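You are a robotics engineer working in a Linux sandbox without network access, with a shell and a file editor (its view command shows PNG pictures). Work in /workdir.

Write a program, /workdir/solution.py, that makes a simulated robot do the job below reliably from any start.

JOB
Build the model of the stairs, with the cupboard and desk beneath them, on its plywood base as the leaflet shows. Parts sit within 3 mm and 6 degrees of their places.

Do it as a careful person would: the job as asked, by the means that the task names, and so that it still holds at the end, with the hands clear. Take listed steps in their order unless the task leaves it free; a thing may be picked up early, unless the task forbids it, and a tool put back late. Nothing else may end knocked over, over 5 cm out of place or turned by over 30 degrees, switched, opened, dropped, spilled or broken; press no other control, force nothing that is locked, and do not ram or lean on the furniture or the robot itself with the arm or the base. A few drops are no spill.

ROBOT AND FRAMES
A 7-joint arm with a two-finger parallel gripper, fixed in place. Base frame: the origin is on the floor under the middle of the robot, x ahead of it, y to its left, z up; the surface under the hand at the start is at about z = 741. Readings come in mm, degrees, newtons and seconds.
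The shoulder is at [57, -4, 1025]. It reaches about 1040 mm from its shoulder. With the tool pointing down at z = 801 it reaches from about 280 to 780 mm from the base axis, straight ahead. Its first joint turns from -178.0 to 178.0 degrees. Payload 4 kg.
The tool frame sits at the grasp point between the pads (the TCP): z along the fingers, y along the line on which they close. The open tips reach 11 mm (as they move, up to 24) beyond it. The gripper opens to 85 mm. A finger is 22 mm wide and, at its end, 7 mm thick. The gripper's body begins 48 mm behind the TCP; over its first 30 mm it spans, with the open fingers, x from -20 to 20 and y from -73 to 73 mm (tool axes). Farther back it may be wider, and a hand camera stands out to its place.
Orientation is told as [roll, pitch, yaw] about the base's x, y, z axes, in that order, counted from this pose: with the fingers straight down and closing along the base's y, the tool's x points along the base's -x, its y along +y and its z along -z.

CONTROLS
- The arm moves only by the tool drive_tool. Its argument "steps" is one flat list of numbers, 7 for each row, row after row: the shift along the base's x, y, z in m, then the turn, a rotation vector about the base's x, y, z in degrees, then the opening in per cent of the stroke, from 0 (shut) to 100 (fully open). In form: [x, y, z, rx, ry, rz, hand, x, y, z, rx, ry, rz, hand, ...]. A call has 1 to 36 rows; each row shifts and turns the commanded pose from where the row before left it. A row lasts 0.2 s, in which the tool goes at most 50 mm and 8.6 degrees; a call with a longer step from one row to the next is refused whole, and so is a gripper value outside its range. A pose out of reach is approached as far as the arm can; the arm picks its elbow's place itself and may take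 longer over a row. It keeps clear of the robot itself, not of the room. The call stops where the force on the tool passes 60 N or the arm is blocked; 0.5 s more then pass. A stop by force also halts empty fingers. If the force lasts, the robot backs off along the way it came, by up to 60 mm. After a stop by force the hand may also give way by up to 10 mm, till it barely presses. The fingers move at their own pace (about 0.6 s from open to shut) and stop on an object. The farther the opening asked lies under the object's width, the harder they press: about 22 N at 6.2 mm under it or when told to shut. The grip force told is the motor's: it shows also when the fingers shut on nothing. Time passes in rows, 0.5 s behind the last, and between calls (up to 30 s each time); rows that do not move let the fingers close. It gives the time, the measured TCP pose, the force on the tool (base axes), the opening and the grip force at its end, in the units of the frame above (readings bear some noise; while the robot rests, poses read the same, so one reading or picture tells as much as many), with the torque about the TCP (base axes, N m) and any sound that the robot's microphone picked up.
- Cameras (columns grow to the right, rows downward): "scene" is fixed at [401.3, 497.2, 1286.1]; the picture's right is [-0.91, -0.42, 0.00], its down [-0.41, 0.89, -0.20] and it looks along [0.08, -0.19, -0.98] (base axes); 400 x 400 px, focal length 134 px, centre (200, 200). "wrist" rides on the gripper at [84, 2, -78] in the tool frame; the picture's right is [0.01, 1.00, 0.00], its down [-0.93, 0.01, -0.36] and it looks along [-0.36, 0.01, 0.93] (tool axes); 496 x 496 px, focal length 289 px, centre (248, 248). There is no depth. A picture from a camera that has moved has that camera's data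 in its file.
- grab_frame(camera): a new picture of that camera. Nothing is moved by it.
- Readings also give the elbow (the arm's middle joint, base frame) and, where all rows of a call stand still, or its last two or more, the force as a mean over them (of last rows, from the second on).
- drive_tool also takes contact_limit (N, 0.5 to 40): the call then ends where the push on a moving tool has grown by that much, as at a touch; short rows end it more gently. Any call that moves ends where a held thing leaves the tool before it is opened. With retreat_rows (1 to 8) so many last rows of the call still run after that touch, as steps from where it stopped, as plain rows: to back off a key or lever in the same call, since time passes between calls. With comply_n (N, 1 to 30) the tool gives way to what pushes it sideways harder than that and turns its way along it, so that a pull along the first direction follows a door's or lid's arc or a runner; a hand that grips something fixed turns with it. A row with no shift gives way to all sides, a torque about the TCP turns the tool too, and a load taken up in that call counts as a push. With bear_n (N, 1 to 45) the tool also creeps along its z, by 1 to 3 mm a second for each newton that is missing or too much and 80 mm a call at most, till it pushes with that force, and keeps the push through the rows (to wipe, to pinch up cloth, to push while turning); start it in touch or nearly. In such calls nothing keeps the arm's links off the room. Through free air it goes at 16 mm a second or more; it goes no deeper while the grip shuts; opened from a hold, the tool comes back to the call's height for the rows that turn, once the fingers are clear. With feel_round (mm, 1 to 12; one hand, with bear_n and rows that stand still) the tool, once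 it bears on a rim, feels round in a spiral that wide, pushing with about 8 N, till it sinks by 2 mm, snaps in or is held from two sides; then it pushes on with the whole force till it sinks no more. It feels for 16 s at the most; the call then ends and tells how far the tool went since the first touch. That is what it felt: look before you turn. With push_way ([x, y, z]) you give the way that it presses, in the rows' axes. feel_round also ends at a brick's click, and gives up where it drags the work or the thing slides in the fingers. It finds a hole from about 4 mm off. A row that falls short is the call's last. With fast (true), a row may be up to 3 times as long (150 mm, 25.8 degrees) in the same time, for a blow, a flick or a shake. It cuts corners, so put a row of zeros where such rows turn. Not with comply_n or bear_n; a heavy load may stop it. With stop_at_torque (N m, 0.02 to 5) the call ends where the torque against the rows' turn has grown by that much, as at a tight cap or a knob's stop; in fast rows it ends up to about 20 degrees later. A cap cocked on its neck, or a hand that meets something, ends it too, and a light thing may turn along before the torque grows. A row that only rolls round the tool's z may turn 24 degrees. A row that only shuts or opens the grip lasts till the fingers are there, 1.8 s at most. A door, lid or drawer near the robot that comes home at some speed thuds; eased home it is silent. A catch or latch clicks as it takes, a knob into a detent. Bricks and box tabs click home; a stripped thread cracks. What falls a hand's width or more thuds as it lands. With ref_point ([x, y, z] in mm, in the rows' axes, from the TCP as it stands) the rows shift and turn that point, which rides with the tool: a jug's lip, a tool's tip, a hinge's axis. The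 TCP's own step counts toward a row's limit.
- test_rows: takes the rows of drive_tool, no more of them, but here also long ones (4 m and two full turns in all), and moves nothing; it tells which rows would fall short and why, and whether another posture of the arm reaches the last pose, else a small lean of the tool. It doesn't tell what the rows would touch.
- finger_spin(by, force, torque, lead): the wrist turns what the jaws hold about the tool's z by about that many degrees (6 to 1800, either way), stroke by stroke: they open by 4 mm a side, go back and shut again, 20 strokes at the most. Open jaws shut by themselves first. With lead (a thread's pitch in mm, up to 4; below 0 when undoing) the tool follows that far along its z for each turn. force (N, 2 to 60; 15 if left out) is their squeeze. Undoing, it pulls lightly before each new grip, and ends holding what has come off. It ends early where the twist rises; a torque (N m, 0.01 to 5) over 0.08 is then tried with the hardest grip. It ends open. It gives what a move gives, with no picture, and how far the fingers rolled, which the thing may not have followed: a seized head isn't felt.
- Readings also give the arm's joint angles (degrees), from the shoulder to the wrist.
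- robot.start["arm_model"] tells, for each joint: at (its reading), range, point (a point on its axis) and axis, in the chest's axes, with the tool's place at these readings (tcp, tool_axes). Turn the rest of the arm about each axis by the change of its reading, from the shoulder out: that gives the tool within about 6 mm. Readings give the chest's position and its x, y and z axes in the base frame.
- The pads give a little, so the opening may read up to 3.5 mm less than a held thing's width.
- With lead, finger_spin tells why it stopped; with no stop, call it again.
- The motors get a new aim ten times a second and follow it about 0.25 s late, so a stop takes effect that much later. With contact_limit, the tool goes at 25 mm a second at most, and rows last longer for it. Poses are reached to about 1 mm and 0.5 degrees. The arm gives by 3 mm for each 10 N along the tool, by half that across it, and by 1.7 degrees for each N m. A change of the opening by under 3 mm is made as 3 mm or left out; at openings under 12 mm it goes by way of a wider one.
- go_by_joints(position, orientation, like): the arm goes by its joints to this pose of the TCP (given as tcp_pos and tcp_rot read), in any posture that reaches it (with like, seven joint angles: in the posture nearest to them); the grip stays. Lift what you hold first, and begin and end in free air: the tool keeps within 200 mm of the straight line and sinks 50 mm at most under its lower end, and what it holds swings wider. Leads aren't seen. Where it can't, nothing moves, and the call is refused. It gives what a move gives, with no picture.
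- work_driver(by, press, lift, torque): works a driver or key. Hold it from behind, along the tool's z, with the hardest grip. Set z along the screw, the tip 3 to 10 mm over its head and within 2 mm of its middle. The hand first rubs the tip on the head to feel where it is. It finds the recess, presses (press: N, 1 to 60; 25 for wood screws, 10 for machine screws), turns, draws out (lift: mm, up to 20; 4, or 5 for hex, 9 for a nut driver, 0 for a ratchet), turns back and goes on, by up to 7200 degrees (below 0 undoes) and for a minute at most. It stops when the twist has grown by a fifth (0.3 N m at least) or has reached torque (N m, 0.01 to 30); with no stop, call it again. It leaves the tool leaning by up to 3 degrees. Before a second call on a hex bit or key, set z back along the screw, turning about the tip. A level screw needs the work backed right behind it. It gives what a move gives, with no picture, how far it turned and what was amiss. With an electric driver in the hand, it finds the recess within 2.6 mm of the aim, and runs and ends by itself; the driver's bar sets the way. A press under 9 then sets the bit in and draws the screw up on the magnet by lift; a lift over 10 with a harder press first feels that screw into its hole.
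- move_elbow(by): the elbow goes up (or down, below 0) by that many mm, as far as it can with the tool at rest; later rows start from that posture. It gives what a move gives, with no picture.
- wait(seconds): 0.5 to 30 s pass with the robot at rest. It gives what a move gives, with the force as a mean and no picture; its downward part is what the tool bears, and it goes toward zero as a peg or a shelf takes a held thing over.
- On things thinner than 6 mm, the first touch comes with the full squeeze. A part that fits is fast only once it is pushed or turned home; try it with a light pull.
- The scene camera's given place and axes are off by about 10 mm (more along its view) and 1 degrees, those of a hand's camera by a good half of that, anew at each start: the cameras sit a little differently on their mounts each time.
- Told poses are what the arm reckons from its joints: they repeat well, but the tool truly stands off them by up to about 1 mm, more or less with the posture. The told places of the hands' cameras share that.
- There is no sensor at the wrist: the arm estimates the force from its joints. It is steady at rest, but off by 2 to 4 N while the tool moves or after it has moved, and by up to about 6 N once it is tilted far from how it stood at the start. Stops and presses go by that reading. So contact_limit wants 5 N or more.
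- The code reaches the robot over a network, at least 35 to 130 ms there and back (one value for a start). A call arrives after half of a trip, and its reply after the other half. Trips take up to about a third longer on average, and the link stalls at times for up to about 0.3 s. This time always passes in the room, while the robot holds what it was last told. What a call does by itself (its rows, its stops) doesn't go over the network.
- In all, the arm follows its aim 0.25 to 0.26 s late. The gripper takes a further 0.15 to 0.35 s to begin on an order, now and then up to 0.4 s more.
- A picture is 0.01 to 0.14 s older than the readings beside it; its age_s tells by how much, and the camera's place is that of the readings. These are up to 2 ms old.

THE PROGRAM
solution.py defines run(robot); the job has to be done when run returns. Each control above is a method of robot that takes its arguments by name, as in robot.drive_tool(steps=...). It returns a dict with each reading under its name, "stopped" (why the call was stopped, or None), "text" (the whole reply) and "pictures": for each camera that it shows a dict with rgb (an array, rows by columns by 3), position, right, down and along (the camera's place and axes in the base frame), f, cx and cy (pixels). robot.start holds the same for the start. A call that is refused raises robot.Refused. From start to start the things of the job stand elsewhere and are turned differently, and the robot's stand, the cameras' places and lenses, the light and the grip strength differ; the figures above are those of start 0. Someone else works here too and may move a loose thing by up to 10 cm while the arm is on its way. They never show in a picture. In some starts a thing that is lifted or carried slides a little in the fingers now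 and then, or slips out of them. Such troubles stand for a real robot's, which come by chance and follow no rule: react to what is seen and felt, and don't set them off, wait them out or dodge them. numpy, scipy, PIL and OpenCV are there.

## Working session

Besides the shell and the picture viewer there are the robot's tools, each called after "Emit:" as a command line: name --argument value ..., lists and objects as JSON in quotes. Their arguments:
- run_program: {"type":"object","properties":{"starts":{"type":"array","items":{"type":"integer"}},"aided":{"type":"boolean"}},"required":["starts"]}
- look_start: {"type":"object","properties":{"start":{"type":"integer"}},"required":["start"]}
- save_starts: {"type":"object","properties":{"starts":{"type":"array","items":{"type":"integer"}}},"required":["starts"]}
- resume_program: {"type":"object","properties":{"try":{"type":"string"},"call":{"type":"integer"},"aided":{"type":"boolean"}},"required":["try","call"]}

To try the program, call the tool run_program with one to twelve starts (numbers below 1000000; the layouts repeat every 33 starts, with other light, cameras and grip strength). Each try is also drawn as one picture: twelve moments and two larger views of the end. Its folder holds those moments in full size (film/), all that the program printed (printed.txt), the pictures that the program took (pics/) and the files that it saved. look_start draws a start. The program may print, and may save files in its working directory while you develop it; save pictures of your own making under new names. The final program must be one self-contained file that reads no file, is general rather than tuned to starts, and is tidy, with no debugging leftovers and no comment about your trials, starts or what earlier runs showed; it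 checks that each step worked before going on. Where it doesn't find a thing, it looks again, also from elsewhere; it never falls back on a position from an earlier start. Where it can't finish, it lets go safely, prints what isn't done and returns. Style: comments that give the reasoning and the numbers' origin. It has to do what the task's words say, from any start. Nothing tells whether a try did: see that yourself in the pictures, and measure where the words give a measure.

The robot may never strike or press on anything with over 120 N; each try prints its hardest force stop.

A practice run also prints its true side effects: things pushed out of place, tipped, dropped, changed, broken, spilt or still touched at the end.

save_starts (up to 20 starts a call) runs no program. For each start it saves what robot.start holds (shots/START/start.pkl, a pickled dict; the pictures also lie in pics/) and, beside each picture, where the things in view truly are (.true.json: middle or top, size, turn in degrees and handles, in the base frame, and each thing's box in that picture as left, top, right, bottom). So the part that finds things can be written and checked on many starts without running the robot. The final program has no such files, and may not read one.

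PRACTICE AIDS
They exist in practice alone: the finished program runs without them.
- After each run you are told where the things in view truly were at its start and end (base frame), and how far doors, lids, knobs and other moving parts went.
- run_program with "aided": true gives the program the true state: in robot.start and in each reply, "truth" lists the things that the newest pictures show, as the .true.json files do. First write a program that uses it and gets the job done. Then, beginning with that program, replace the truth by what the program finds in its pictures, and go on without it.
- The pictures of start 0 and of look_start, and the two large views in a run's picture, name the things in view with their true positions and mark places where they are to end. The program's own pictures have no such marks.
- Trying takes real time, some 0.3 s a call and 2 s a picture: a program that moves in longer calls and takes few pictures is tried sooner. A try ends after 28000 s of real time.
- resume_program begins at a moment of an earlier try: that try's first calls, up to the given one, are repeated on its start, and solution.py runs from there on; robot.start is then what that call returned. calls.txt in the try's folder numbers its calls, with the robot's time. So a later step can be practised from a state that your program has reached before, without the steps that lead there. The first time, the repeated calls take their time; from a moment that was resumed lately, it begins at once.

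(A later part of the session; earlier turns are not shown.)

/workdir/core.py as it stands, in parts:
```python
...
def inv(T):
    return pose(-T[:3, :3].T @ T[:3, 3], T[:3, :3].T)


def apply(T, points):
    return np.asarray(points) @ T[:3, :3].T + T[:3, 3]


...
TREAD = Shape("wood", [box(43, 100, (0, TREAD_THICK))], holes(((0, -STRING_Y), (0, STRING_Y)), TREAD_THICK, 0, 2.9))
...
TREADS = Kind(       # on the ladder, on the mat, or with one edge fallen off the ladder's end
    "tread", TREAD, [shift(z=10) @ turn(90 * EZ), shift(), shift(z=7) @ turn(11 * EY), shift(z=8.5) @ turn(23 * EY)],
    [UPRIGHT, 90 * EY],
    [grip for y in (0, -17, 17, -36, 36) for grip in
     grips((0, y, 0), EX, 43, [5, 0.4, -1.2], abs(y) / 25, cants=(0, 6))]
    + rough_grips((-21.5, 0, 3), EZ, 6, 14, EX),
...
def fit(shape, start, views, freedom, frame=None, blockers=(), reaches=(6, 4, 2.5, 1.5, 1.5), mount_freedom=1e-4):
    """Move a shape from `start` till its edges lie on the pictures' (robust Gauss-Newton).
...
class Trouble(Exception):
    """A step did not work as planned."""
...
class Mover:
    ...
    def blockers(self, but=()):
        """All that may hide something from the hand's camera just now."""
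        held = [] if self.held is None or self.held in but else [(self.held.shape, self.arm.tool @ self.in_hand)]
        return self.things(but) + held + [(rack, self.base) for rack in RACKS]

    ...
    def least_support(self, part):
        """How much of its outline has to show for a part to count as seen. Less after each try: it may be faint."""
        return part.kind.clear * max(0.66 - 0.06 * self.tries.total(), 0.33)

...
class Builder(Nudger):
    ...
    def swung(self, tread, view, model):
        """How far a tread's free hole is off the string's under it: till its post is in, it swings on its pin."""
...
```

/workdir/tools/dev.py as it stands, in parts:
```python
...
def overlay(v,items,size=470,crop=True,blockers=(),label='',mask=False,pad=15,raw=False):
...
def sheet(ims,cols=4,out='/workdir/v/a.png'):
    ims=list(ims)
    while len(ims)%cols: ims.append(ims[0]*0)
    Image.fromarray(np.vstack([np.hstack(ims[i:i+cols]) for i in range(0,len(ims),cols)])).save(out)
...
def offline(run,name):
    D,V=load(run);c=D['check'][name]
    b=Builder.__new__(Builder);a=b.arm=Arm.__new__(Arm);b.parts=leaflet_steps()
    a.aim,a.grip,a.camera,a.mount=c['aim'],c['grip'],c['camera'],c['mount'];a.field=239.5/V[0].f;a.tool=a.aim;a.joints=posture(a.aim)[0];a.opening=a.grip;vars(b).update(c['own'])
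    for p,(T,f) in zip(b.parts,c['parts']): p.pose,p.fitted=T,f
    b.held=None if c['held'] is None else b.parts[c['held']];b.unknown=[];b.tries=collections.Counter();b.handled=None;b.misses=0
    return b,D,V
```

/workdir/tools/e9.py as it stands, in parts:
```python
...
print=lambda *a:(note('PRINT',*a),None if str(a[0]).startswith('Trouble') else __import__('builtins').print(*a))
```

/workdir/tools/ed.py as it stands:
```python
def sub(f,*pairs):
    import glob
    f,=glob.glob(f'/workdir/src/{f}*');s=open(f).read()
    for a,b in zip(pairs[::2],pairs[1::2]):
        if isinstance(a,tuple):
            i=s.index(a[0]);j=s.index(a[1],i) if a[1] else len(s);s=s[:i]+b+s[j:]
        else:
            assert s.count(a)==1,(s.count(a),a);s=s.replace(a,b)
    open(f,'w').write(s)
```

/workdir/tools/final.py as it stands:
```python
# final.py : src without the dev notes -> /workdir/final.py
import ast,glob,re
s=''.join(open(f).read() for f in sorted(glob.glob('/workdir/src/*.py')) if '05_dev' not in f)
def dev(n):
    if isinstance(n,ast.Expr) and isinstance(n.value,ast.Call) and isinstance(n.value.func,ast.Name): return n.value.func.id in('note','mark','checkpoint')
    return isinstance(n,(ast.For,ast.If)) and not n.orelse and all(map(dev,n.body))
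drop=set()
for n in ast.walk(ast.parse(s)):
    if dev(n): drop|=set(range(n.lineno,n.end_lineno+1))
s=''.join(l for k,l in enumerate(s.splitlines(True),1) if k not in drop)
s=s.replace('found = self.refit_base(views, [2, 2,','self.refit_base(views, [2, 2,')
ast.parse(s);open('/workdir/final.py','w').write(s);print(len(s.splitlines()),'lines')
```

```bash
cd /workdir; grep -v Gimbal runs/039_start26/notes.txt | awk '/checkpoint 17 /{f=1} f' | grep -E "checkpoint|TROUBLE|^pick|hunt|slide|slid|stopover|shut|STAGED| at " | cut -c1-200 | head -130
```

```text
== checkpoint 17 call 988 t 2450.40 real 2794
slide True DRAG13 (5, 0) 6 (129.9 -71.0 7.1 | -83.9 88.9 96.2) (129.9 -101.0 6.9 | 180.0 90.0 0.0) (74.0 -76.9 42.3 | -144.7 30.0 -65.2)
 slid -0.79 [-1.3  2.3  1.2] (1.4 1.3 2.3 | 0.3 -0.3 -0.1) None
 hunt [294, 295, 296] 0.54 (129.9 -73.2 6.8 | -0.5 89.7 179.6)
 hunt [297, 298, 299] 0.58 (130.1 -73.5 7.1 | 88.4 -86.2 -88.2)
slide True DRAG13 (7, 0) 13 (130.1 -73.5 7.1 | -88.4 86.2 91.8) (195.1 -73.3 6.9 | 179.9 90.0 0.0) (80.0 -75.6 44.2 | 144.7 -30.0 -170.1)
 slid -2.84 [-4.2 -0.7  3.9] (-0.1 -4.4 2.3 | 0.0 0.6 0.3) None
 hunt [301, 302, 303] 0.57 (180.2 -70.9 6.8 | -88.0 -76.5 88.3)
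 hunt [304, 305, 306] 0.64 (180.4 -70.8 7.2 | 89.8 63.1 -89.9)
stopover 10.07 (300.0 3.5 -11.1 | 90.0 90.0 0.0)
pick newel post 10.07 3.00 1.03 6.05 21 21 (-20.8 0.0 5.0 | -0.0 90.0 0.0)
 at (-0.1 0.2 0.4 | 0.0 -0.0 -0.1) [-1.7  0.6  0.4]
 shut 4.90 (-0.2 0.0 -0.1 | 0.0 -0.0 -0.1) [-0.5 -0.4 -0.2] 70.10 0.25
pick newel post 5.39 2.50 0.62 2.27 30 30 (-17.9 0.0 87.0 | -0.0 90.0 0.0)
 at (-0.1 0.3 0.4 | -0.3 0.0 0.1) [-1.8  0.4  1.3]
 shut 13.50 (0.1 0.1 -0.4 | -0.3 0.1 -0.0) [-1.7  1.3  0.3] 35.50 9.25
TROUBLE the tread does not lie where the post has to go
== checkpoint 17t4 call 1067 t 2756.00 real 3130
 hunt [316, 317, 318] 0.53 (300.4 3.9 7.3 | 90.2 -43.8 -0.3)
 hunt [319, 320, 321] 0.55 (300.7 3.8 7.5 | 90.2 -45.6 -0.4)
pick newel post 5.88 2.50 0.86 2.52 30 30 (-17.9 0.0 87.0 | -0.0 90.0 0.0)
 at (-0.3 -0.5 -0.2 | -0.0 0.2 0.2) [ 0.1  1.3 -0.2]
 shut 13.50 (-0.1 -0.5 -0.7 | -0.2 -0.1 0.1) [-0.2  1.2  1.8] 34.10 9.25
TROUBLE the tread does not lie where the post has to go
== checkpoint 17t6 call 1111 t 2868.70 real 3234
 hunt [331, 332, 333] 0.52 (300.0 3.9 7.4 | 90.3 -41.8 -0.1)
 hunt [334, 335, 336] 0.53 (300.2 4.0 7.0 | 90.1 -45.8 -0.0)
pick newel post 7.38 2.50 1.61 3.27 30 30 (-17.9 0.0 87.0 | -0.0 90.0 0.0)
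 at (0.1 0.0 -0.0 | -0.1 0.1 0.0) [-1.9  0.   1.1]
 shut 13.50 (0.1 0.2 -0.2 | -0.1 0.1 0.0) [-1.6 -0.2  1.1] 35.50 9.25
TROUBLE the tread does not lie where the post has to go
== checkpoint 17t8 call 1156 t 2987.50 real 3348
 hunt [346, 347, 348] 0.52 (301.0 4.3 7.0 | 90.1 -41.0 -0.3)
 hunt [349, 350, 351] 0.55 (301.5 4.2 7.4 | 90.2 -44.0 -0.5)
pick newel post 7.80 3.50 0.88 3.42 30 30 (-20.1 0.0 78.5 | 0.0 70.0 0.0)
 at (0.9 -0.9 0.4 | 0.2 0.2 0.1) [0.1 0.4 0.1]
 shut 13.50 (0.6 -0.8 -0.0 | -0.0 -0.2 0.1) [-0.1 -0.3 -0.7] 35.00 9.25
TROUBLE the tread does not lie where the post has to go
== checkpoint 17t10 call 1201 t 3104.80 real 3461
 hunt [361, 362, 363] 0.52 (300.8 4.5 6.7 | 90.1 -0.7 -0.1)
 hunt [364, 365, 366] 0.55 (301.1 4.4 7.1 | -176.5 89.9 93.3)
pick newel post 8.29 3.50 1.12 3.67 30 30 (-20.1 0.0 78.5 | 0.0 70.0 0.0)
 at (0.5 0.4 0.4 | 0.1 -0.2 0.0) [ 0.1  1.2 -0.4]
 shut 14.00 (0.5 0.3 -0.2 | 0.1 -0.2 0.0) [-0.4  0.3 -0.7] 36.50 9.25
TROUBLE the tread does not lie where the post has to go
== checkpoint 17t12 call 1246 t 3228.00 real 3588
 hunt [376, 377, 378] 0.52 (300.8 4.7 6.9 | 90.2 -42.6 -0.4)
 hunt [379, 380, 381] 0.54 (301.1 4.7 7.4 | 90.2 -45.3 -0.5)
pick newel post 9.81 3.50 1.89 4.42 30 30 (-20.1 0.0 78.5 | 0.0 70.0 0.0)
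 at (0.3 0.2 0.0 | -0.1 0.0 0.2) [-0.6 -0.7  1.8]
 shut 13.50 (-0.4 0.2 -0.2 | -0.1 0.1 0.2) [-0.7  0.6  2.2] 36.60 9.25
TROUBLE the tread does not lie where the post has to go
== checkpoint 17t14 call 1291 t 3349.30 real 3711
 hunt [391, 392, 393] 0.53 (301.0 5.3 7.2 | 90.2 -40.8 -0.6)
 hunt [394, 395, 396] 0.54 (301.2 5.1 7.5 | 90.3 -46.0 -0.6)
pick newel post 9.87 2.50 2.85 4.52 30 30 (-17.9 0.0 87.0 | -0.0 90.0 0.0)
 at (0.4 -0.2 0.1 | 0.2 -0.2 0.1) [-0.2 -0.4  1.4]
 shut 13.50 (0.4 -0.4 -0.2 | -0.2 0.0 0.1) [-0.7 -0.6  0.2] 35.20 9.25
TROUBLE the tread does not lie where the post has to go
== checkpoint 17t16 call 1336 t 3467.90 real 3818
 hunt [406, 407, 408] 0.50 (300.7 5.8 7.0 | 90.1 -38.3 -0.1)
 hunt [409, 410, 411] 0.55 (301.1 5.9 7.5 | -90.4 -61.1 -179.6)
pick newel post 12.31 3.50 3.14 5.67 30 30 (-20.1 0.0 78.5 | 0.0 70.0 0.0)
 at (0.2 -1.3 0.6 | -0.1 -0.0 -0.0) [-0.2  0.1  1.1]
 shut 13.50 (0.1 -0.2 -0.1 | -0.1 -0.0 -0.0) [-0.7  0.8  1. ] 35.20 9.25
TROUBLE the newel post slipped out of the fingers
== checkpoint 17t18 call 1378 t 3581.10 real 3921
 hunt [419, 420, 421] 0.61 (248.5 21.9 22.7 | -103.4 -46.5 117.7)
 hunt [422, 423, 424] 0.62 (248.7 22.0 23.6 | 177.9 80.2 15.9)
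pick newel post 6.74 2.00 1.31 3.43 24 30 (-18.1 0.0 78.5 | 0.0 70.0 0.0)
 at (0.5 -0.3 0.6 | -0.1 0.0 0.2) [-0.8 -1.2  1.1]
 shut 14.00 (0.5 -0.5 0.7 | -0.1 0.0 0.2) [-1.  -0.6  0.5] 35.50 9.25
TROUBLE the tread does not lie where the post has to go
== checkpoint 17t20 call 1415 t 3686.90 real 4020
 hunt [434, 435, 436] 0.63 (249.2 21.6 23.4 | 109.3 58.4 -55.5)
 hunt [437, 438, 439] 0.68 (249.3 21.9 24.5 | 179.6 80.0 17.6)
pick newel post 7.10 2.00 1.43 3.68 24 30 (-18.1 0.0 78.5 | 0.0 70.0 0.0)
 at (-0.2 -0.7 0.9 | -0.1 0.3 -0.2) [-1.5  0.  -0.6]
 shut 14.00 (0.1 -0.6 0.7 | 0.0 -0.2 -0.2) [-1.3 -0.2  0.3] 31.20 9.25
TROUBLE the tread does not lie where the post has to go
== checkpoint 17t22 call 1459 t 3819.70 real 4156
 hunt [449, 450, 451] 0.62 (249.2 21.8 23.7 | 107.2 54.3 -58.1)
 hunt [452, 453, 454] 0.66 (249.1 21.7 23.9 | -177.4 80.2 20.6)
pick newel post 8.65 2.00 2.22 4.43 24 30 (-18.1 0.0 78.5 | 0.0 70.0 0.0)
 at (-0.1 -0.4 0.6 | -0.1 -0.1 -0.1) [-0.5 -0.6 -0.2]
 shut 14.00 (-0.1 -0.3 0.7 | -0.1 -0.1 -0.1) [-0.7 -0.8 -0.2] 35.90 9.25
TROUBLE the tread does not lie where the post has to go
== checkpoint 17t24 call 1503 t 3948.70 real 4283
== checkpoint end call 1510 t 3978.80 real 4321
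```

```bash
cd /workdir; grep -v Gimbal runs/039_start26/notes.txt | awk '/checkpoint 17 /{f=1} f' | grep -E "sight|swung|REVIEW tread|held|TROUBLE|LEAN" | cut -c1-200 | head -40; grep -n "INSPECT tread" runs/039_start26/notes.txt; grep "REVIEW tread" runs/039_start26/notes.txt | head -14;  cat tools/show.py | head -40; cat tools/dev.py
```

```text
 held 309 0.61 31 (-0.1 0.0 -0.1 | -0.0 0.1 -0.1) 4.90 TRUE [-0.5  0.3  0.4] foot -0.5 tilt 90
 held 310 0.67 33 (-0.1 -0.1 -0.0 | 0.0 0.1 0.0) 4.90 TRUE [-0.7 -0.1  0.4] foot -0.7 tilt 90
 held 313 0.60 98 (0.0 0.1 -0.1 | -0.0 -0.9 0.1) 13.50 TRUE [-0.1  0.4  1.2] foot 0.2 tilt 90
 held 314 0.85 102 (-0.1 -0.1 -0.1 | 0.0 -0.4 0.1) 13.50 TRUE [-0.7 -1.1 -0.2] foot 0.3 tilt 1
 sight 314 0.81 42 (0.9 -0.0 0.5 | -0.0 0.0 0.0)
TROUBLE the tread does not lie where the post has to go
 held 315 0.66 98 (0.1 -0.1 0.0 | 0.0 -1.0 -0.0) 13.50 TRUE [ 0.6 -0.3  0.9] foot -0.1 tilt 90
LEAN 0 0.72 0.26 0.28 0.30 0.28
REVIEW tread 0.71 364 (-0.6 0.7 0.1 | -0.0 -0.0 0.4) 322
REVIEW tread 0.64 239 (-0.3 0.9 0.1 | -0.1 -0.0 0.3) 322
REVIEW tread 0.64 266 (0.0 0.8 0.3 | 0.0 0.1 0.2) 322
REVIEW tread 0.65 275 (0.3 0.7 0.3 | -0.1 0.1 -0.0) 322
REVIEW tread 0.66 267 (0.3 0.4 0.3 | -0.1 0.2 0.1) 322
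REVIEW tread 0.73 246 (0.4 0.4 0.2 | -0.2 0.2 0.4) 322
 held 328 0.62 103 (-0.0 0.1 -0.5 | -0.0 -0.3 0.0) 13.50 TRUE [-0.1  0.7  0.4] foot -0.5 tilt 89
 held 329 0.85 102 (-0.1 -0.1 -0.4 | 0.0 -0.2 0.1) 13.50 TRUE [ 0.2 -0.7  0.3] foot -0.2 tilt 0
 sight 329 0.73 42 (0.8 -0.2 0.4 | -0.0 0.0 -0.0)
TROUBLE the tread does not lie where the post has to go
 held 330 0.66 97 (0.8 -0.1 -0.2 | 0.0 -1.3 -0.0) 13.50 TRUE [-0.1  0.2  1. ] foot -0.4 tilt 89
LEAN 0 0.72 0.27 0.28 0.30 0.28
REVIEW tread 0.71 360 (-0.6 0.5 0.0 | 0.0 -0.1 0.5) 337
REVIEW tread 0.65 240 (-0.3 0.8 0.1 | -0.1 -0.1 0.4) 337
REVIEW tread 0.64 264 (0.0 0.7 0.2 | 0.0 0.0 0.2) 337
REVIEW tread 0.67 271 (0.3 0.7 0.2 | -0.1 0.1 -0.1) 337
REVIEW tread 0.68 266 (0.3 0.5 0.2 | -0.1 0.3 0.1) 337
REVIEW tread 0.72 246 (0.3 0.4 0.2 | -0.2 0.1 0.5) 337
 held 343 0.62 103 (-0.1 0.1 -0.0 | -0.0 -0.4 -0.0) 13.50 TRUE [-0.2 -0.   0.5] foot -0.4 tilt 90
 held 344 0.87 100 (-0.0 0.0 0.6 | 3.0 -2.9 0.0) 13.50 TRUE [-0.5 -0.2 -0.3] foot -0.8 tilt 3
 sight 344 0.73 41 (1.0 -0.4 0.5 | -0.0 0.0 -0.1)
TROUBLE the tread does not lie where the post has to go
 held 345 0.66 100 (0.1 0.0 0.0 | 0.0 -0.3 -0.0) 13.50 TRUE [ 0.1 -0.3  1.3] foot 0.5 tilt 91
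LEAN 0 0.72 0.26 0.28 0.29 0.28
REVIEW tread 0.71 364 (-0.6 0.3 0.2 | 0.0 -0.0 0.5) 352
REVIEW tread 0.65 241 (-0.2 0.7 0.2 | -0.2 0.0 0.4) 352
REVIEW tread 0.65 266 (-0.0 0.7 0.4 | -0.0 0.1 0.2) 352
REVIEW tread 0.65 273 (0.2 0.6 0.4 | -0.0 0.1 -0.1) 352
REVIEW tread 0.67 265 (0.2 0.4 0.5 | -0.1 0.2 0.1) 352
REVIEW tread 0.73 245 (0.3 0.4 0.4 | -0.2 0.1 0.5) 352
 held 358 0.66 92 (-0.1 0.1 -0.0 | 0.1 -0.0 0.2) 13.50 TRUE [0.  0.3 1.1] foot -1.0 tilt 90
 held 359 0.79 93 (-0.1 -0.1 0.1 | 0.1 0.1 0.2) 13.50 TRUE [-0.1 -0.2 -0.1] foot -0.6 tilt 0
241:INSPECT tread 0.79 (-0.1 0.2 -0.6 | -0.4 0.1 0.0) TRUE [0.5 0.6 1.2] foot 1.2 tilt 0
258:INSPECT tread 0.84 (0.1 0.2 -0.5 | -0.0 0.0 -0.2) TRUE [0.6 0.2 1. ] foot 1.1 tilt 0
276:INSPECT tread 0.83 (0.2 0.1 -0.6 | -0.1 -0.0 0.1) TRUE [ 0.6 -0.3  1.1] foot 1.1 tilt 0
293:INSPECT tread 0.77 (0.1 -0.0 -0.7 | -0.3 0.1 0.1) TRUE [ 0.8 -0.6  1.2] foot 1.3 tilt 0
310:INSPECT tread 0.83 (-0.4 -0.1 -0.7 | -0.3 -0.1 -0.3) TRUE [-0.   0.2  1.1] foot 1.2 tilt 0
327:INSPECT tread 0.84 (-0.1 0.1 -0.7 | -0.2 0.0 -0.2) TRUE [-27.9  28.7 -25.2] foot -25.0 tilt 0
REVIEW tread 0.71 368 (-0.3 0.3 0.1 | 0.0 0.0 0.5) 212
REVIEW tread 0.68 275 (-0.2 0.3 0.2 | -0.1 0.0 0.2) 212
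REVIEW tread 0.66 284 (0.0 0.6 0.3 | -0.0 -0.0 0.1) 212
REVIEW tread 0.68 290 (0.1 0.7 0.4 | -0.1 0.0 -0.0) 212
REVIEW tread 0.70 291 (0.2 0.7 0.4 | -0.1 0.1 0.0) 212
REVIEW tread 0.74 317 (0.1 0.3 0.5 | -0.1 0.2 0.4) 212
REVIEW tread 0.71 371 (-0.3 0.5 0.0 | 0.0 0.0 0.4) 231
REVIEW tread 0.68 273 (-0.2 0.5 0.1 | -0.1 0.0 0.2) 231
REVIEW tread 0.67 284 (0.1 0.7 0.3 | 0.0 0.0 0.1) 231
REVIEW tread 0.67 290 (0.4 0.8 0.3 | -0.1 0.1 -0.2) 231
REVIEW tread 0.70 292 (0.4 0.8 0.3 | -0.1 0.1 0.1) 231
REVIEW tread 0.73 317 (0.3 0.4 0.4 | -0.1 0.2 0.5) 231
REVIEW tread 0.71 370 (-0.3 0.4 0.1 | 0.0 -0.0 0.4) 246
REVIEW tread 0.68 274 (-0.3 0.4 0.2 | -0.1 -0.1 0.2) 246
import pickle,numpy as np,cv2,sys
from PIL import Image
# show.py log out cols scale crop(l,t,r,b) idx...
L=pickle.load(open(sys.argv[1],'rb'));cols=int(sys.argv[3]);sc=float(sys.argv[4]);l,t,r,b=map(int,sys.argv[5].split(','))
ims=[]
for i in map(int,sys.argv[6:]):
    im=np.ascontiguousarray(np.rot90(L[i]['pic']['rgb'][t:b,l:r],2));im=cv2.resize(im,None,fx=sc,fy=sc,interpolation=cv2.INTER_CUBIC)
    cv2.putText(im,f"{i} {L[i]['name']}",(4,16),0,.5,(255,0,255),1);ims.append(im)
while len(ims)%cols: ims.append(ims[0]*0)
Image.fromarray(np.vstack([np.hstack(ims[i:i+cols]) for i in range(0,len(ims),cols)])).save(sys.argv[2])
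import sys; sys.path.insert(0,'/workdir'); sys.path.insert(0,'/workdir/tools')
import pickle, json, time, os
from core import *
from PIL import Image
np.set_printoptions(precision=2,suppress=True,linewidth=170)
def x1views():
    L=pickle.load(open('/workdir/data/x1j.pkl','rb'))
    m=twist(np.load('/workdir/data/x1_cal.npy'));V=[]
    for l in L:
        l['pic']['rgb']=cv2.imdecode(l['pic']['jpg'],1);V.append(View(l['pic'],m,pose(l['p'],l['R']),l['opening']))
    return V,m
def overlay(v,items,size=470,crop=True,blockers=(),label='',mask=False,pad=15,raw=False):
    uvs=[v.project(apply(T,v.outline(s,T,[b for b in blockers if b[1] is not T])[0])) for s,T in items]
    H=v.rgb.shape[0];a=np.vstack(uvs) if uvs else np.zeros((0,2))
    if crop and len(a): c=(a.min(0)+a.max(0))/2;h=(a.max(0)-a.min(0)).max()/2+pad
    else: c=np.array([H/2,H/2]);h=H/2
    k=size/(2*h);M=np.array([[k,0,-(c[0]-h)*k],[0,k,-(c[1]-h)*k]])
    rgb=v.rgb.copy()
    if mask: rgb[...,2][v.free==0]=130
    im=cv2.warpAffine(rgb,M,(size,size),flags=cv2.INTER_CUBIC)
    for j,uv in enumerate([] if raw else uvs):
        for p in (uv-(c-h))*k: cv2.circle(im,tuple(int(round(q*8)) for q in p),6,[(0,255,255),(255,0,255),(255,0,0),(0,90,255),(0,255,0)][j%5],-1,cv2.LINE_AA,3)
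    cv2.putText(im,label,(3,14),0,.45,(255,255,0),1);return im
def sheet(ims,cols=4,out='/workdir/v/a.png'):
    ims=list(ims)
    while len(ims)%cols: ims.append(ims[0]*0)
    Image.fromarray(np.vstack([np.hstack(ims[i:i+cols]) for i in range(0,len(ims),cols)])).save(out)
def load(run):
    D=pickle.load(open(f'/workdir/runs/{run}/log.pkl','rb'));V=[]
    for l in D['log']:
        T=l['told'];rgb=cv2.imdecode(l['jpg'],1);v=View(dict(rgb=rgb,f=l['f'],cx=rgb.shape[1]/2,cy=rgb.shape[0]/2,position=T[:3,3],right=T[:3,0],down=T[:3,1],along=T[:3,2]),D['mount'],l['tool'],l['opening']);v.truth=l.get('truth');v.id=len(V);v.log=l;V.append(v)
    return D,V
ECHO[0]=True
def offline(run,name):
    D,V=load(run);c=D['check'][name]
    b=Builder.__new__(Builder);a=b.arm=Arm.__new__(Arm);b.parts=leaflet_steps()
    a.aim,a.grip,a.camera,a.mount=c['aim'],c['grip'],c['camera'],c['mount'];a.field=239.5/V[0].f;a.tool=a.aim;a.joints=posture(a.aim)[0];a.opening=a.grip;vars(b).update(c['own'])
    for p,(T,f) in zip(b.parts,c['parts']): p.pose,p.fitted=T,f
    b.held=None if c['held'] is None else b.parts[c['held']];b.unknown=[];b.tries=collections.Counter();b.handled=None;b.misses=0
    return b,D,V
```

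```bash
cd /workdir; grep -n -A14 "def least_support" src/60_bench.py; cat src/*.py > core.py; cd tools; cat > t70.py <<'E'
from dev import *
b,D,V=offline('039_start26','17t4')
t=b.parts[11];ims=[]
for i in (314,329,359,374):
    v=V[i];bl=b.blockers([t])
    f=fit(TREAD,t.pose,[v],[.3,.3,.05,.05,.05,3],None,bl)
    print(i,f.support,f.count,b.least_support(t),apply(inv(b.base),v.eye))
    ims.append(overlay(v,[(TREAD,f.pose)],crop=False,label=str(i)))
sheet(ims,2)
E
OMP_NUM_THREADS=1 python3 t70.py
```

```text
255:    def least_support(self, part):
256-        """How much of its outline has to show for a part to count as seen. Less after each try: it may be faint."""
257-        return part.kind.clear * max(0.66 - 0.06 * self.tries.total(), 0.33)
258-
259-    def measure_held(self):
260-        """See how the part sits in the hand. The pads fix it across their faces, but it may slide down and turn."""
261-        self.check_hold()
262-        view, shape, blockers = self.arm.view(), self.held.shape, self.blockers([self.held])
263-        pads = view.tool @ shift(z=tip_reach(view.opening) - 10)
264-        before, down = inv(pads) @ view.tool @ self.gripped, unit(-pads[2, :3] * (1, 0, 1))
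265-
266-        def slid(found):
267-            slide = inv(pads) @ found.pose @ inv(before)
268-            return norm(slide[:3, 3]) + norm(turn_between(np.eye(4), slide))
269-
314 0.0 0 0.561 [183.35 -85.41 186.09]
329 0.0 0 0.561 [182.58 -84.5  184.76]
359 0.0 0 0.561 [157.1  -69.02 152.44]
374 0.0 0 0.561 [157.06 -70.78 152.88]
```

View /workdir/v/a.png

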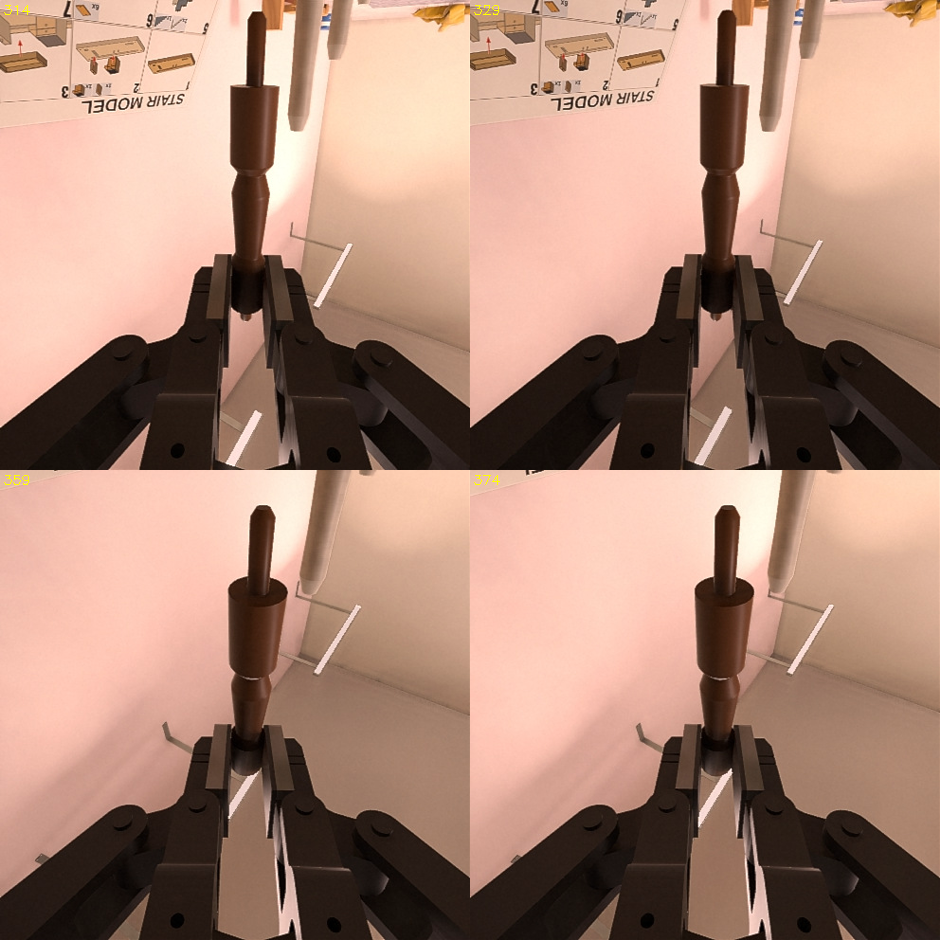

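```bash
cd /workdir; cat runs/03[4-9]*/notes.txt | grep " swung" | awk '{print $3, $2}' | sort -n | head -30 | tr '\n' ';'; echo; cat runs/03[4-9]*/notes.txt | grep -c " swung"; grep -c "does not lie where" runs/03*/notes.txt | grep -v ":0"; cat src/30_vision.py | sed -n 110,209p
```

```text
1 0.41;1 0.71;5 0.49;18 0.62;18 0.78;33 0.80;37 0.39;43 0.27;65 0.73;72 0.77;72 0.77;72 0.83;73 0.73;73 0.76;73 0.84;74 0.70;74 0.80;74 0.83;74 0.85;74 0.85;74 0.86;74 0.86;74 0.88;74 0.88;75 0.74;75 0.75;75 0.81;75 0.82;75 0.82;75 0.83;
270
runs/039_start26/notes.txt:28
            return np.zeros(0, bool)
        inside = sample(self.free, self.project(points)[None], cv2.INTER_NEAREST)[0] > 0
        return inside & in_sight(points, self.eye, blockers)

    def outline(self, shape, T, blockers):
        points, tangents = shape.outline(apply(inv(T), self.eye))
        seen = self.shows(apply(T, points), blockers)
        return points[seen], tangents[seen]

    def edges_near(self, local, tangents, reach):
        """For edge points in the camera's frame: the picture's best edge within `reach` pixels across each.

        Gives the normals in the picture, the offsets along them, how clear each edge is (0 to 1)
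        and the share of its length that foreshortening leaves.
        """
        uv = self.pixels(local)
        along = self.pixels(local + tangents) - uv
        length = np.minimum(norm(along) * local[:, 2] / self.f, 1)
        normal = unit(along)[:, ::-1] * (1, -1)
        offsets = np.arange(-reach - 0.5, reach + 0.6, 0.5)
        gx, gy = (sample(g, uv[:, None] + offsets[:, None] * normal[:, None], cv2.INTER_CUBIC) for g in self.gradient)
        nx, ny = normal.T[:, :, None, None]
        across, aslant = norm(gx * nx + gy * ny), norm(gy * nx - gx * ny)
        # Grain gives slopes of about 3 grey levels a pixel; a clear edge is steeper and runs the right way.
        clear = across ** 2 / (across ** 2 + 4 * aslant ** 2 + 6.0 ** 2)
        before, peak, after = across[:, :-2], across[:, 1:-1], across[:, 2:]
        clear = clear[:, 1:-1] * ((peak >= before) & (peak > after))
        best = np.arange(len(uv)), (clear * peak ** 0.3 * np.exp(-(offsets[1:-1] / reach) ** 2)).argmax(1)
        vertex = 0.25 * (after - before)[best] / np.maximum((2 * peak - before - after)[best], 1e-6)
        return normal, offsets[1:-1][best[1]] + np.clip(vertex, -0.25, 0.25), clear[best], length


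class Group:
    """Several (shape, pose) members that are fitted as one."""

    def __init__(self, members):
        self.members = members

    def outline(self, eye):
        seen = [(T, *shape.outline(apply(inv(T), eye))) for shape, T in self.members]
        return np.vstack([apply(T, p) for T, p, _ in seen]), np.vstack([t @ T[:3, :3].T for T, _, t in seen])


def twist(x):
    return shift(*x[:3]) @ turn(x[3:6])


def twist_rows(points, pull):
    """How much a twist (mm, degrees) moves points along the given directions."""
    return np.hstack([pull, np.radians(np.cross(points, pull))])


Fit = collections.namedtuple("Fit", "pose support count spread mount")


def fit(shape, start, views, freedom, frame=None, blockers=(), reaches=(6, 4, 2.5, 1.5, 1.5), mount_freedom=1e-4):
    """Move a shape from `start` till its edges lie on the pictures' (robust Gauss-Newton).

    freedom holds the standard deviations of the shifts along, and turns about, the axes of `frame`.
    The arm's told pose is off by some tenths of a millimetre, differently in each posture, so every
    view but the last may shift by that much: the result holds for the newest view's posture.
    support is the share of the outline that was found again, count the number of points behind it.
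    """
    frame = pose(apply(start, shape.centre)) if frame is None else frame
    sigma = np.r_[freedom, np.broadcast_to(mount_freedom, 6), np.full(3 * len(views) - 3, 0.3), [1e-4] * 3]
    x, prior = np.zeros(len(sigma)), np.diag(sigma ** -2.0)
    outlines = None
    for round_, reach in enumerate(reaches):
        T = frame @ twist(x[:6]) @ inv(frame) @ start
        if round_ in (0, 2):
            outlines = [view.outline(shape, T, blockers) for view in views]
        rows = []
        for k, (view, (points, tangents)) in enumerate(zip(views, outlines)):
            if len(points):
                own = slice(12 + 3 * k, 15 + 3 * k)
                camera = view.camera @ twist(x[6:12]) @ shift(*x[own])
                M, F = inv(camera) @ T, inv(frame) @ camera
                local = apply(M, points)
                normal, offset, clear, length = view.edges_near(local, tangents @ M[:3, :3].T, reach)
                depth = np.maximum(local[:, 2:], 1.0)
                pull = np.c_[normal, -(normal * local[:, :2]).sum(1, keepdims=True) / depth] * view.f / depth
                J = np.zeros((len(local), len(x)))
                J[:, :6] = twist_rows(apply(F, local) - x[:3], pull @ F[:3, :3].T)
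                J[:, 6:12], J[:, own] = -twist_rows(local, pull), -pull
                rows.append((J, offset, clear, length))
        if not rows:
            return Fit(start, 0.0, 0, np.asarray(freedom, float), np.eye(4))
        J, offset, clear, length = (np.concatenate(column) for column in zip(*rows))
        step = np.zeros(len(x))
        for scale in (reach, reach / 2, reach / 3):
            # Neighbouring points share their errors, so each counts as good to one pixel only.
            weight = clear * length / (1 + ((offset - J @ step) / scale) ** 2)
            H = J.T @ (J * weight[:, None]) + prior
            step = np.linalg.solve(H, J.T @ (weight * offset) - prior @ x)
        x += step
    found = clear * np.exp(-0.5 * ((offset - J @ step) / 0.8) ** 2)
    return Fit(frame @ twist(x[:6]) @ inv(frame) @ start, found @ length / max(length.sum(), 1.0), length.sum(),
               np.sqrt(np.diag(np.linalg.inv(H))[:6]), twist(x[6:12]))
```

```bash
cd /workdir/tools; python3 - <<'E'
from ed import sub
sub('90', ('''        if found.support < 0.8 * self.least_support(tread):''','''        off = apply(inv(self.base @ tread.place) @ tread.pose'''),
'''        # From a hand that holds a post sideways, the tread shows flat on or not at all. Then its last pose stands.
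        if found.count > 50:
            if found.support < 0.8 * self.least_support(tread):
                raise Trouble("the tread does not lie where the post has to go")
            if found.support > 0.6 * TREADS.clear:
                tread.pose = self.base @ inv(model) @ found.pose
''')
E
cd ..; grep -v Gimbal runs/039_start*/notes.txt | grep -E "TROUBLE" | sed 's/.*TROUBLE//' | sort | uniq -c | sort -rn; grep -B3 -A8 -E " swung 0\.[0-9]+ ([0-9]|[1-4][0-9]) " runs/03[4-9]*/notes.txt | cut -c6-170 | head -90
```

```text
     14  the tread does not lie where the post has to go
      7  the baluster slid in the fingers
      4  STAGED put back
      2  the tread slipped out of the fingers
      2  the open string slid in the fingers
      2  the newel post slipped out of the fingers
      2  the desk leg slid in the fingers
      1  the fingers did not close on the baluster
      1  the desk well slipped out of the fingers
      1  the desk well has turned in the fingers
      1  the desk leg slipped out of the fingers
      1  the cupboard slipped out of the fingers
038_start55/notes.txt- way [234 -83  22] [103 -78 125] [ 18 -82 159] [ 18 -47 168]
038_start55/notes.txt- held 147 0.71 63 (-3.7 -0.0 2.3 | -0.1 0.3 0.2) 9.20 TRUE [-4.2 -1.3  1.8] foot 1.3 tilt 2
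038_start55/notes.txt- sight 147 0.57 14 (-0.5 1.9 0.2 | 0.0 -0.0 0.1)
038_start55/notes.txt: swung 0.49 5 [0.22 0.03]
038_start55/notes.txt- hover (-0.1 0.2 21.0 | 0.0 0.1 0.2) [-2.3  2.3  3.4]
038_start55/notes.txt- held 148 0.73 62 (0.1 0.1 -0.0 | -0.1 -0.3 0.1) 9.20 TRUE [-3.7 -1.1  1.9] foot 1.4 tilt 2
038_start55/notes.txt- sight 148 0.57 23 (0.3 2.5 0.3 | 0.0 -0.0 0.2)
038_start55/notes.txt: swung 0.71 1 [-3.54  0.11]
038_start55/notes.txt- hover (-3.8 -0.9 20.0 | -0.2 0.0 0.1) [-2.3  1.3  3.2]
038_start55/notes.txt- down (-0.1 -0.5 -1.6 | 0.4 -0.1 -0.1) [-2.2  1.8  4.4] True
038_start55/notes.txt- sight 149 0.59 126 (0.3 1.7 0.6 | 0.0 -0.0 0.1)
038_start55/notes.txt-INSPECT baluster 0.73 (-0.1 0.3 -0.5 | -0.2 0.1 -0.0) TRUE [-1.3 -1.3  0.1] foot 0.6 tilt 0
038_start55/notes.txt-== checkpoint 15 call 503 t 1031.90 real 1306
038_start55/notes.txt-TROUBLE the baluster lies where the hand cannot take it
038_start55/notes.txt-== checkpoint 15t1 call 503 t 1031.90 real 1358
038_start55/notes.txt-PRINT Trouble: the baluster lies where the hand cannot take it.

039_start26/notes.txt- way [-162  -80   11] [  9 -86 186] [ 58 -40 194]
039_start26/notes.txt- held 283 0.83 84 (-0.6 -0.1 0.2 | 0.0 -0.3 0.0) 9.20 TRUE [-1.3  0.6 -0.2] foot -0.7 tilt 0
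039_start26/notes.txt- sight 283 0.44 100 (0.6 -0.0 0.9 | 0.0 -0.0 0.4)
039_start26/notes.txt: swung 0.41 1 [-0.67 -0.1 ]
039_start26/notes.txt- hover (-0.9 0.4 19.3 | -0.0 0.1 -0.2) [-2.1  2.3  0.9]
039_start26/notes.txt- held 284 0.78 74 (-0.6 -0.1 0.2 | 0.0 -0.3 -0.0) 9.20 TRUE [-1.   0.7 -0.6] foot -0.1 tilt 0
039_start26/notes.txt- sight 284 0.38 115 (0.6 -0.0 0.7 | 0.0 -0.0 -0.6)
039_start26/notes.txt: swung 0.27 43 [-0.67 -0.1 ]
039_start26/notes.txt- hover (-0.7 0.1 19.5 | -0.1 0.1 -0.2) [-1.3  0.7  0.7]
039_start26/notes.txt- down (0.3 -0.0 0.3 | -0.0 0.0 -0.1) [-1.2  2.5  2.7] True
039_start26/notes.txt- sight 285 0.63 189 (0.6 -0.3 1.2 | -0.0 0.0 -0.1)
039_start26/notes.txt-INSPECT baluster 0.68 (0.7 0.3 0.0 | -0.0 -0.2 -0.0) TRUE [-0.   0.5 -0.5] foot 0.0 tilt 0
039_start26/notes.txt-== checkpoint 16 call 960 t 2389.90 real 2724
039_start26/notes.txt-pick newel post 1.07 0.00 0.49 0.58 30 30 (0.0 0.0 99.9 | 180.0 0.0 0.0)
039_start26/notes.txt- remeasure 286 0.73 (407.5 -179.9 -13.2 | -0.0 -0.1 60.0)
039_start26/notes.txt- remeasure 287 0.61 (407.8 -180.1 -13.0 | 0.0 -0.0 60.1)

039_start3/notes.txt-  [716] move_elbow  [-3, 51, -11, 114, -81, 82, -15]
039_start3/notes.txt- held 207 0.79 81 (-0.2 0.4 -0.1 | -0.1 -0.4 -0.2) 9.20 TRUE [-0.4 -0.5 -0.5] foot 0.0 tilt 0
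039_start3/notes.txt- sight 207 0.58 268 (0.2 -0.2 0.3 | 0.0 0.0 -0.3)
039_start3/notes.txt: swung 0.39 37 [-0.28  0.07]
039_start3/notes.txt- hover (0.1 0.3 20.0 | 0.1 -0.2 0.3) [ 2.2 -2.7  0.1]
039_start3/notes.txt- held 208 0.77 80 (-0.2 0.4 -0.2 | -0.1 -0.3 -0.2) 9.20 TRUE [-0.5 -0.3 -0.6] foot -0.1 tilt 0
039_start3/notes.txt- sight 208 0.55 254 (-0.5 0.5 0.8 | 0.0 -0.0 0.2)
039_start3/notes.txt: swung 0.62 18 [-0.93  0.04]
039_start3/notes.txt- hover (-0.8 -0.1 19.6 | 0.1 -0.1 -0.1) [ 2.2 -2.5  0.3]
039_start3/notes.txt- down (0.1 0.5 -0.0 | 0.3 0.1 -0.1) [ 1.8 -1.3  1.2] True
039_start3/notes.txt- sight 209 0.61 448 (-0.3 0.8 1.1 | 0.1 -0.0 0.2)
039_start3/notes.txt-INSPECT baluster 0.75 (-0.2 0.4 0.3 | 0.3 -0.0 -0.0) TRUE [-1.  -1.2 -0.6] foot -1.1 tilt 0
039_start3/notes.txt-== checkpoint 16 call 725 t 1664.50 real 1848
039_start3/notes.txt-pick newel post 1.09 0.00 0.49 0.59 30 30 (0.0 0.0 99.9 | 180.0 0.0 0.0)
039_start3/notes.txt- remeasure 210 0.65 (368.3 -179.3 -13.7 | 0.0 -0.2 60.1)
039_start3/notes.txt- remeasure 211 0.64 (368.5 -179.5 -13.4 | 0.1 -0.2 60.2)

039_start4/notes.txt- way [-190  -29   11] [-142 -133   50] [ -63 -137   42] [ 31 -75 195] [ 58 -40 194]
039_start4/notes.txt- held 250 0.77 82 (-0.2 -0.1 0.7 | 0.0 -0.4 -0.1) 8.70 TRUE [-0.6 -0.9  0.1] foot -0.4 tilt 0
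039_start4/notes.txt- sight 250 0.65 204 (-1.0 0.4 0.7 | -0.0 -0.0 0.1)
039_start4/notes.txt: swung 0.80 33 [0.5  0.03]
039_start4/notes.txt- hover (0.4 -0.1 19.6 | 0.0 0.1 -0.0) [-0.7  1.9 -4.5]
039_start4/notes.txt- held 251 0.78 82 (-0.2 -0.2 0.7 | 0.0 -0.4 -0.0) 8.70 TRUE [-0.7 -0.5  0.1] foot 0.6 tilt 0
039_start4/notes.txt- sight 251 0.63 230 (-0.6 0.3 0.7 | 0.0 -0.0 0.1)
039_start4/notes.txt: swung 0.78 18 [0.36 0.1 ]
039_start4/notes.txt- hover (-0.1 0.2 20.0 | 0.1 0.1 -0.0) [-0.8  1.8 -4.6]
039_start4/notes.txt- down (-0.3 -0.2 -0.3 | 0.1 0.2 -0.0) [-0.5  2.9 -2.7] True
039_start4/notes.txt- sight 252 0.68 418 (-0.5 0.2 0.7 | 0.0 -0.0 -0.0)
039_start4/notes.txt-INSPECT baluster 0.77 (-1.0 0.1 -0.0 | -0.0 0.0 0.0) TRUE [-0.6 -0.2 -0.2] foot 0.3 tilt 0
039_start4/notes.txt-== checkpoint 16 call 861 t 2088.20 real 2267
039_start4/notes.txt-pick newel post 1.11 0.00 0.50 0.61 30 30 (0.0 0.0 99.9 | 180.0 0.0 0.0)
039_start4/notes.txt- remeasure 253 0.60 (199.7 -180.0 -13.1 | 0.3 -0.0 75.0)
039_start4/notes.txt- remeasure 254 0.59 (199.9 -180.0 -13.3 | 0.1 -0.1 75.0)
```

```bash
cd /workdir; rm -rf runs/*/pics; cat src/*.py > core.py; python3 tools/final.py; python3 tools/lint.py; awk 'length>120' final.py; python3 -W error -c "import final"; wc -l final.py; cp final.py solution.py; cp final.py final_040.py; df -h /workdir | tail -1
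```

```text
2564 lines
unused arg room 2192
unused name ENOUGH 1183
unused name CELL 801
unused name LEVEL_STEP 801
undefined set()
2564 final.py
/dev/vda        252G  3.7G   78G   5% /
```

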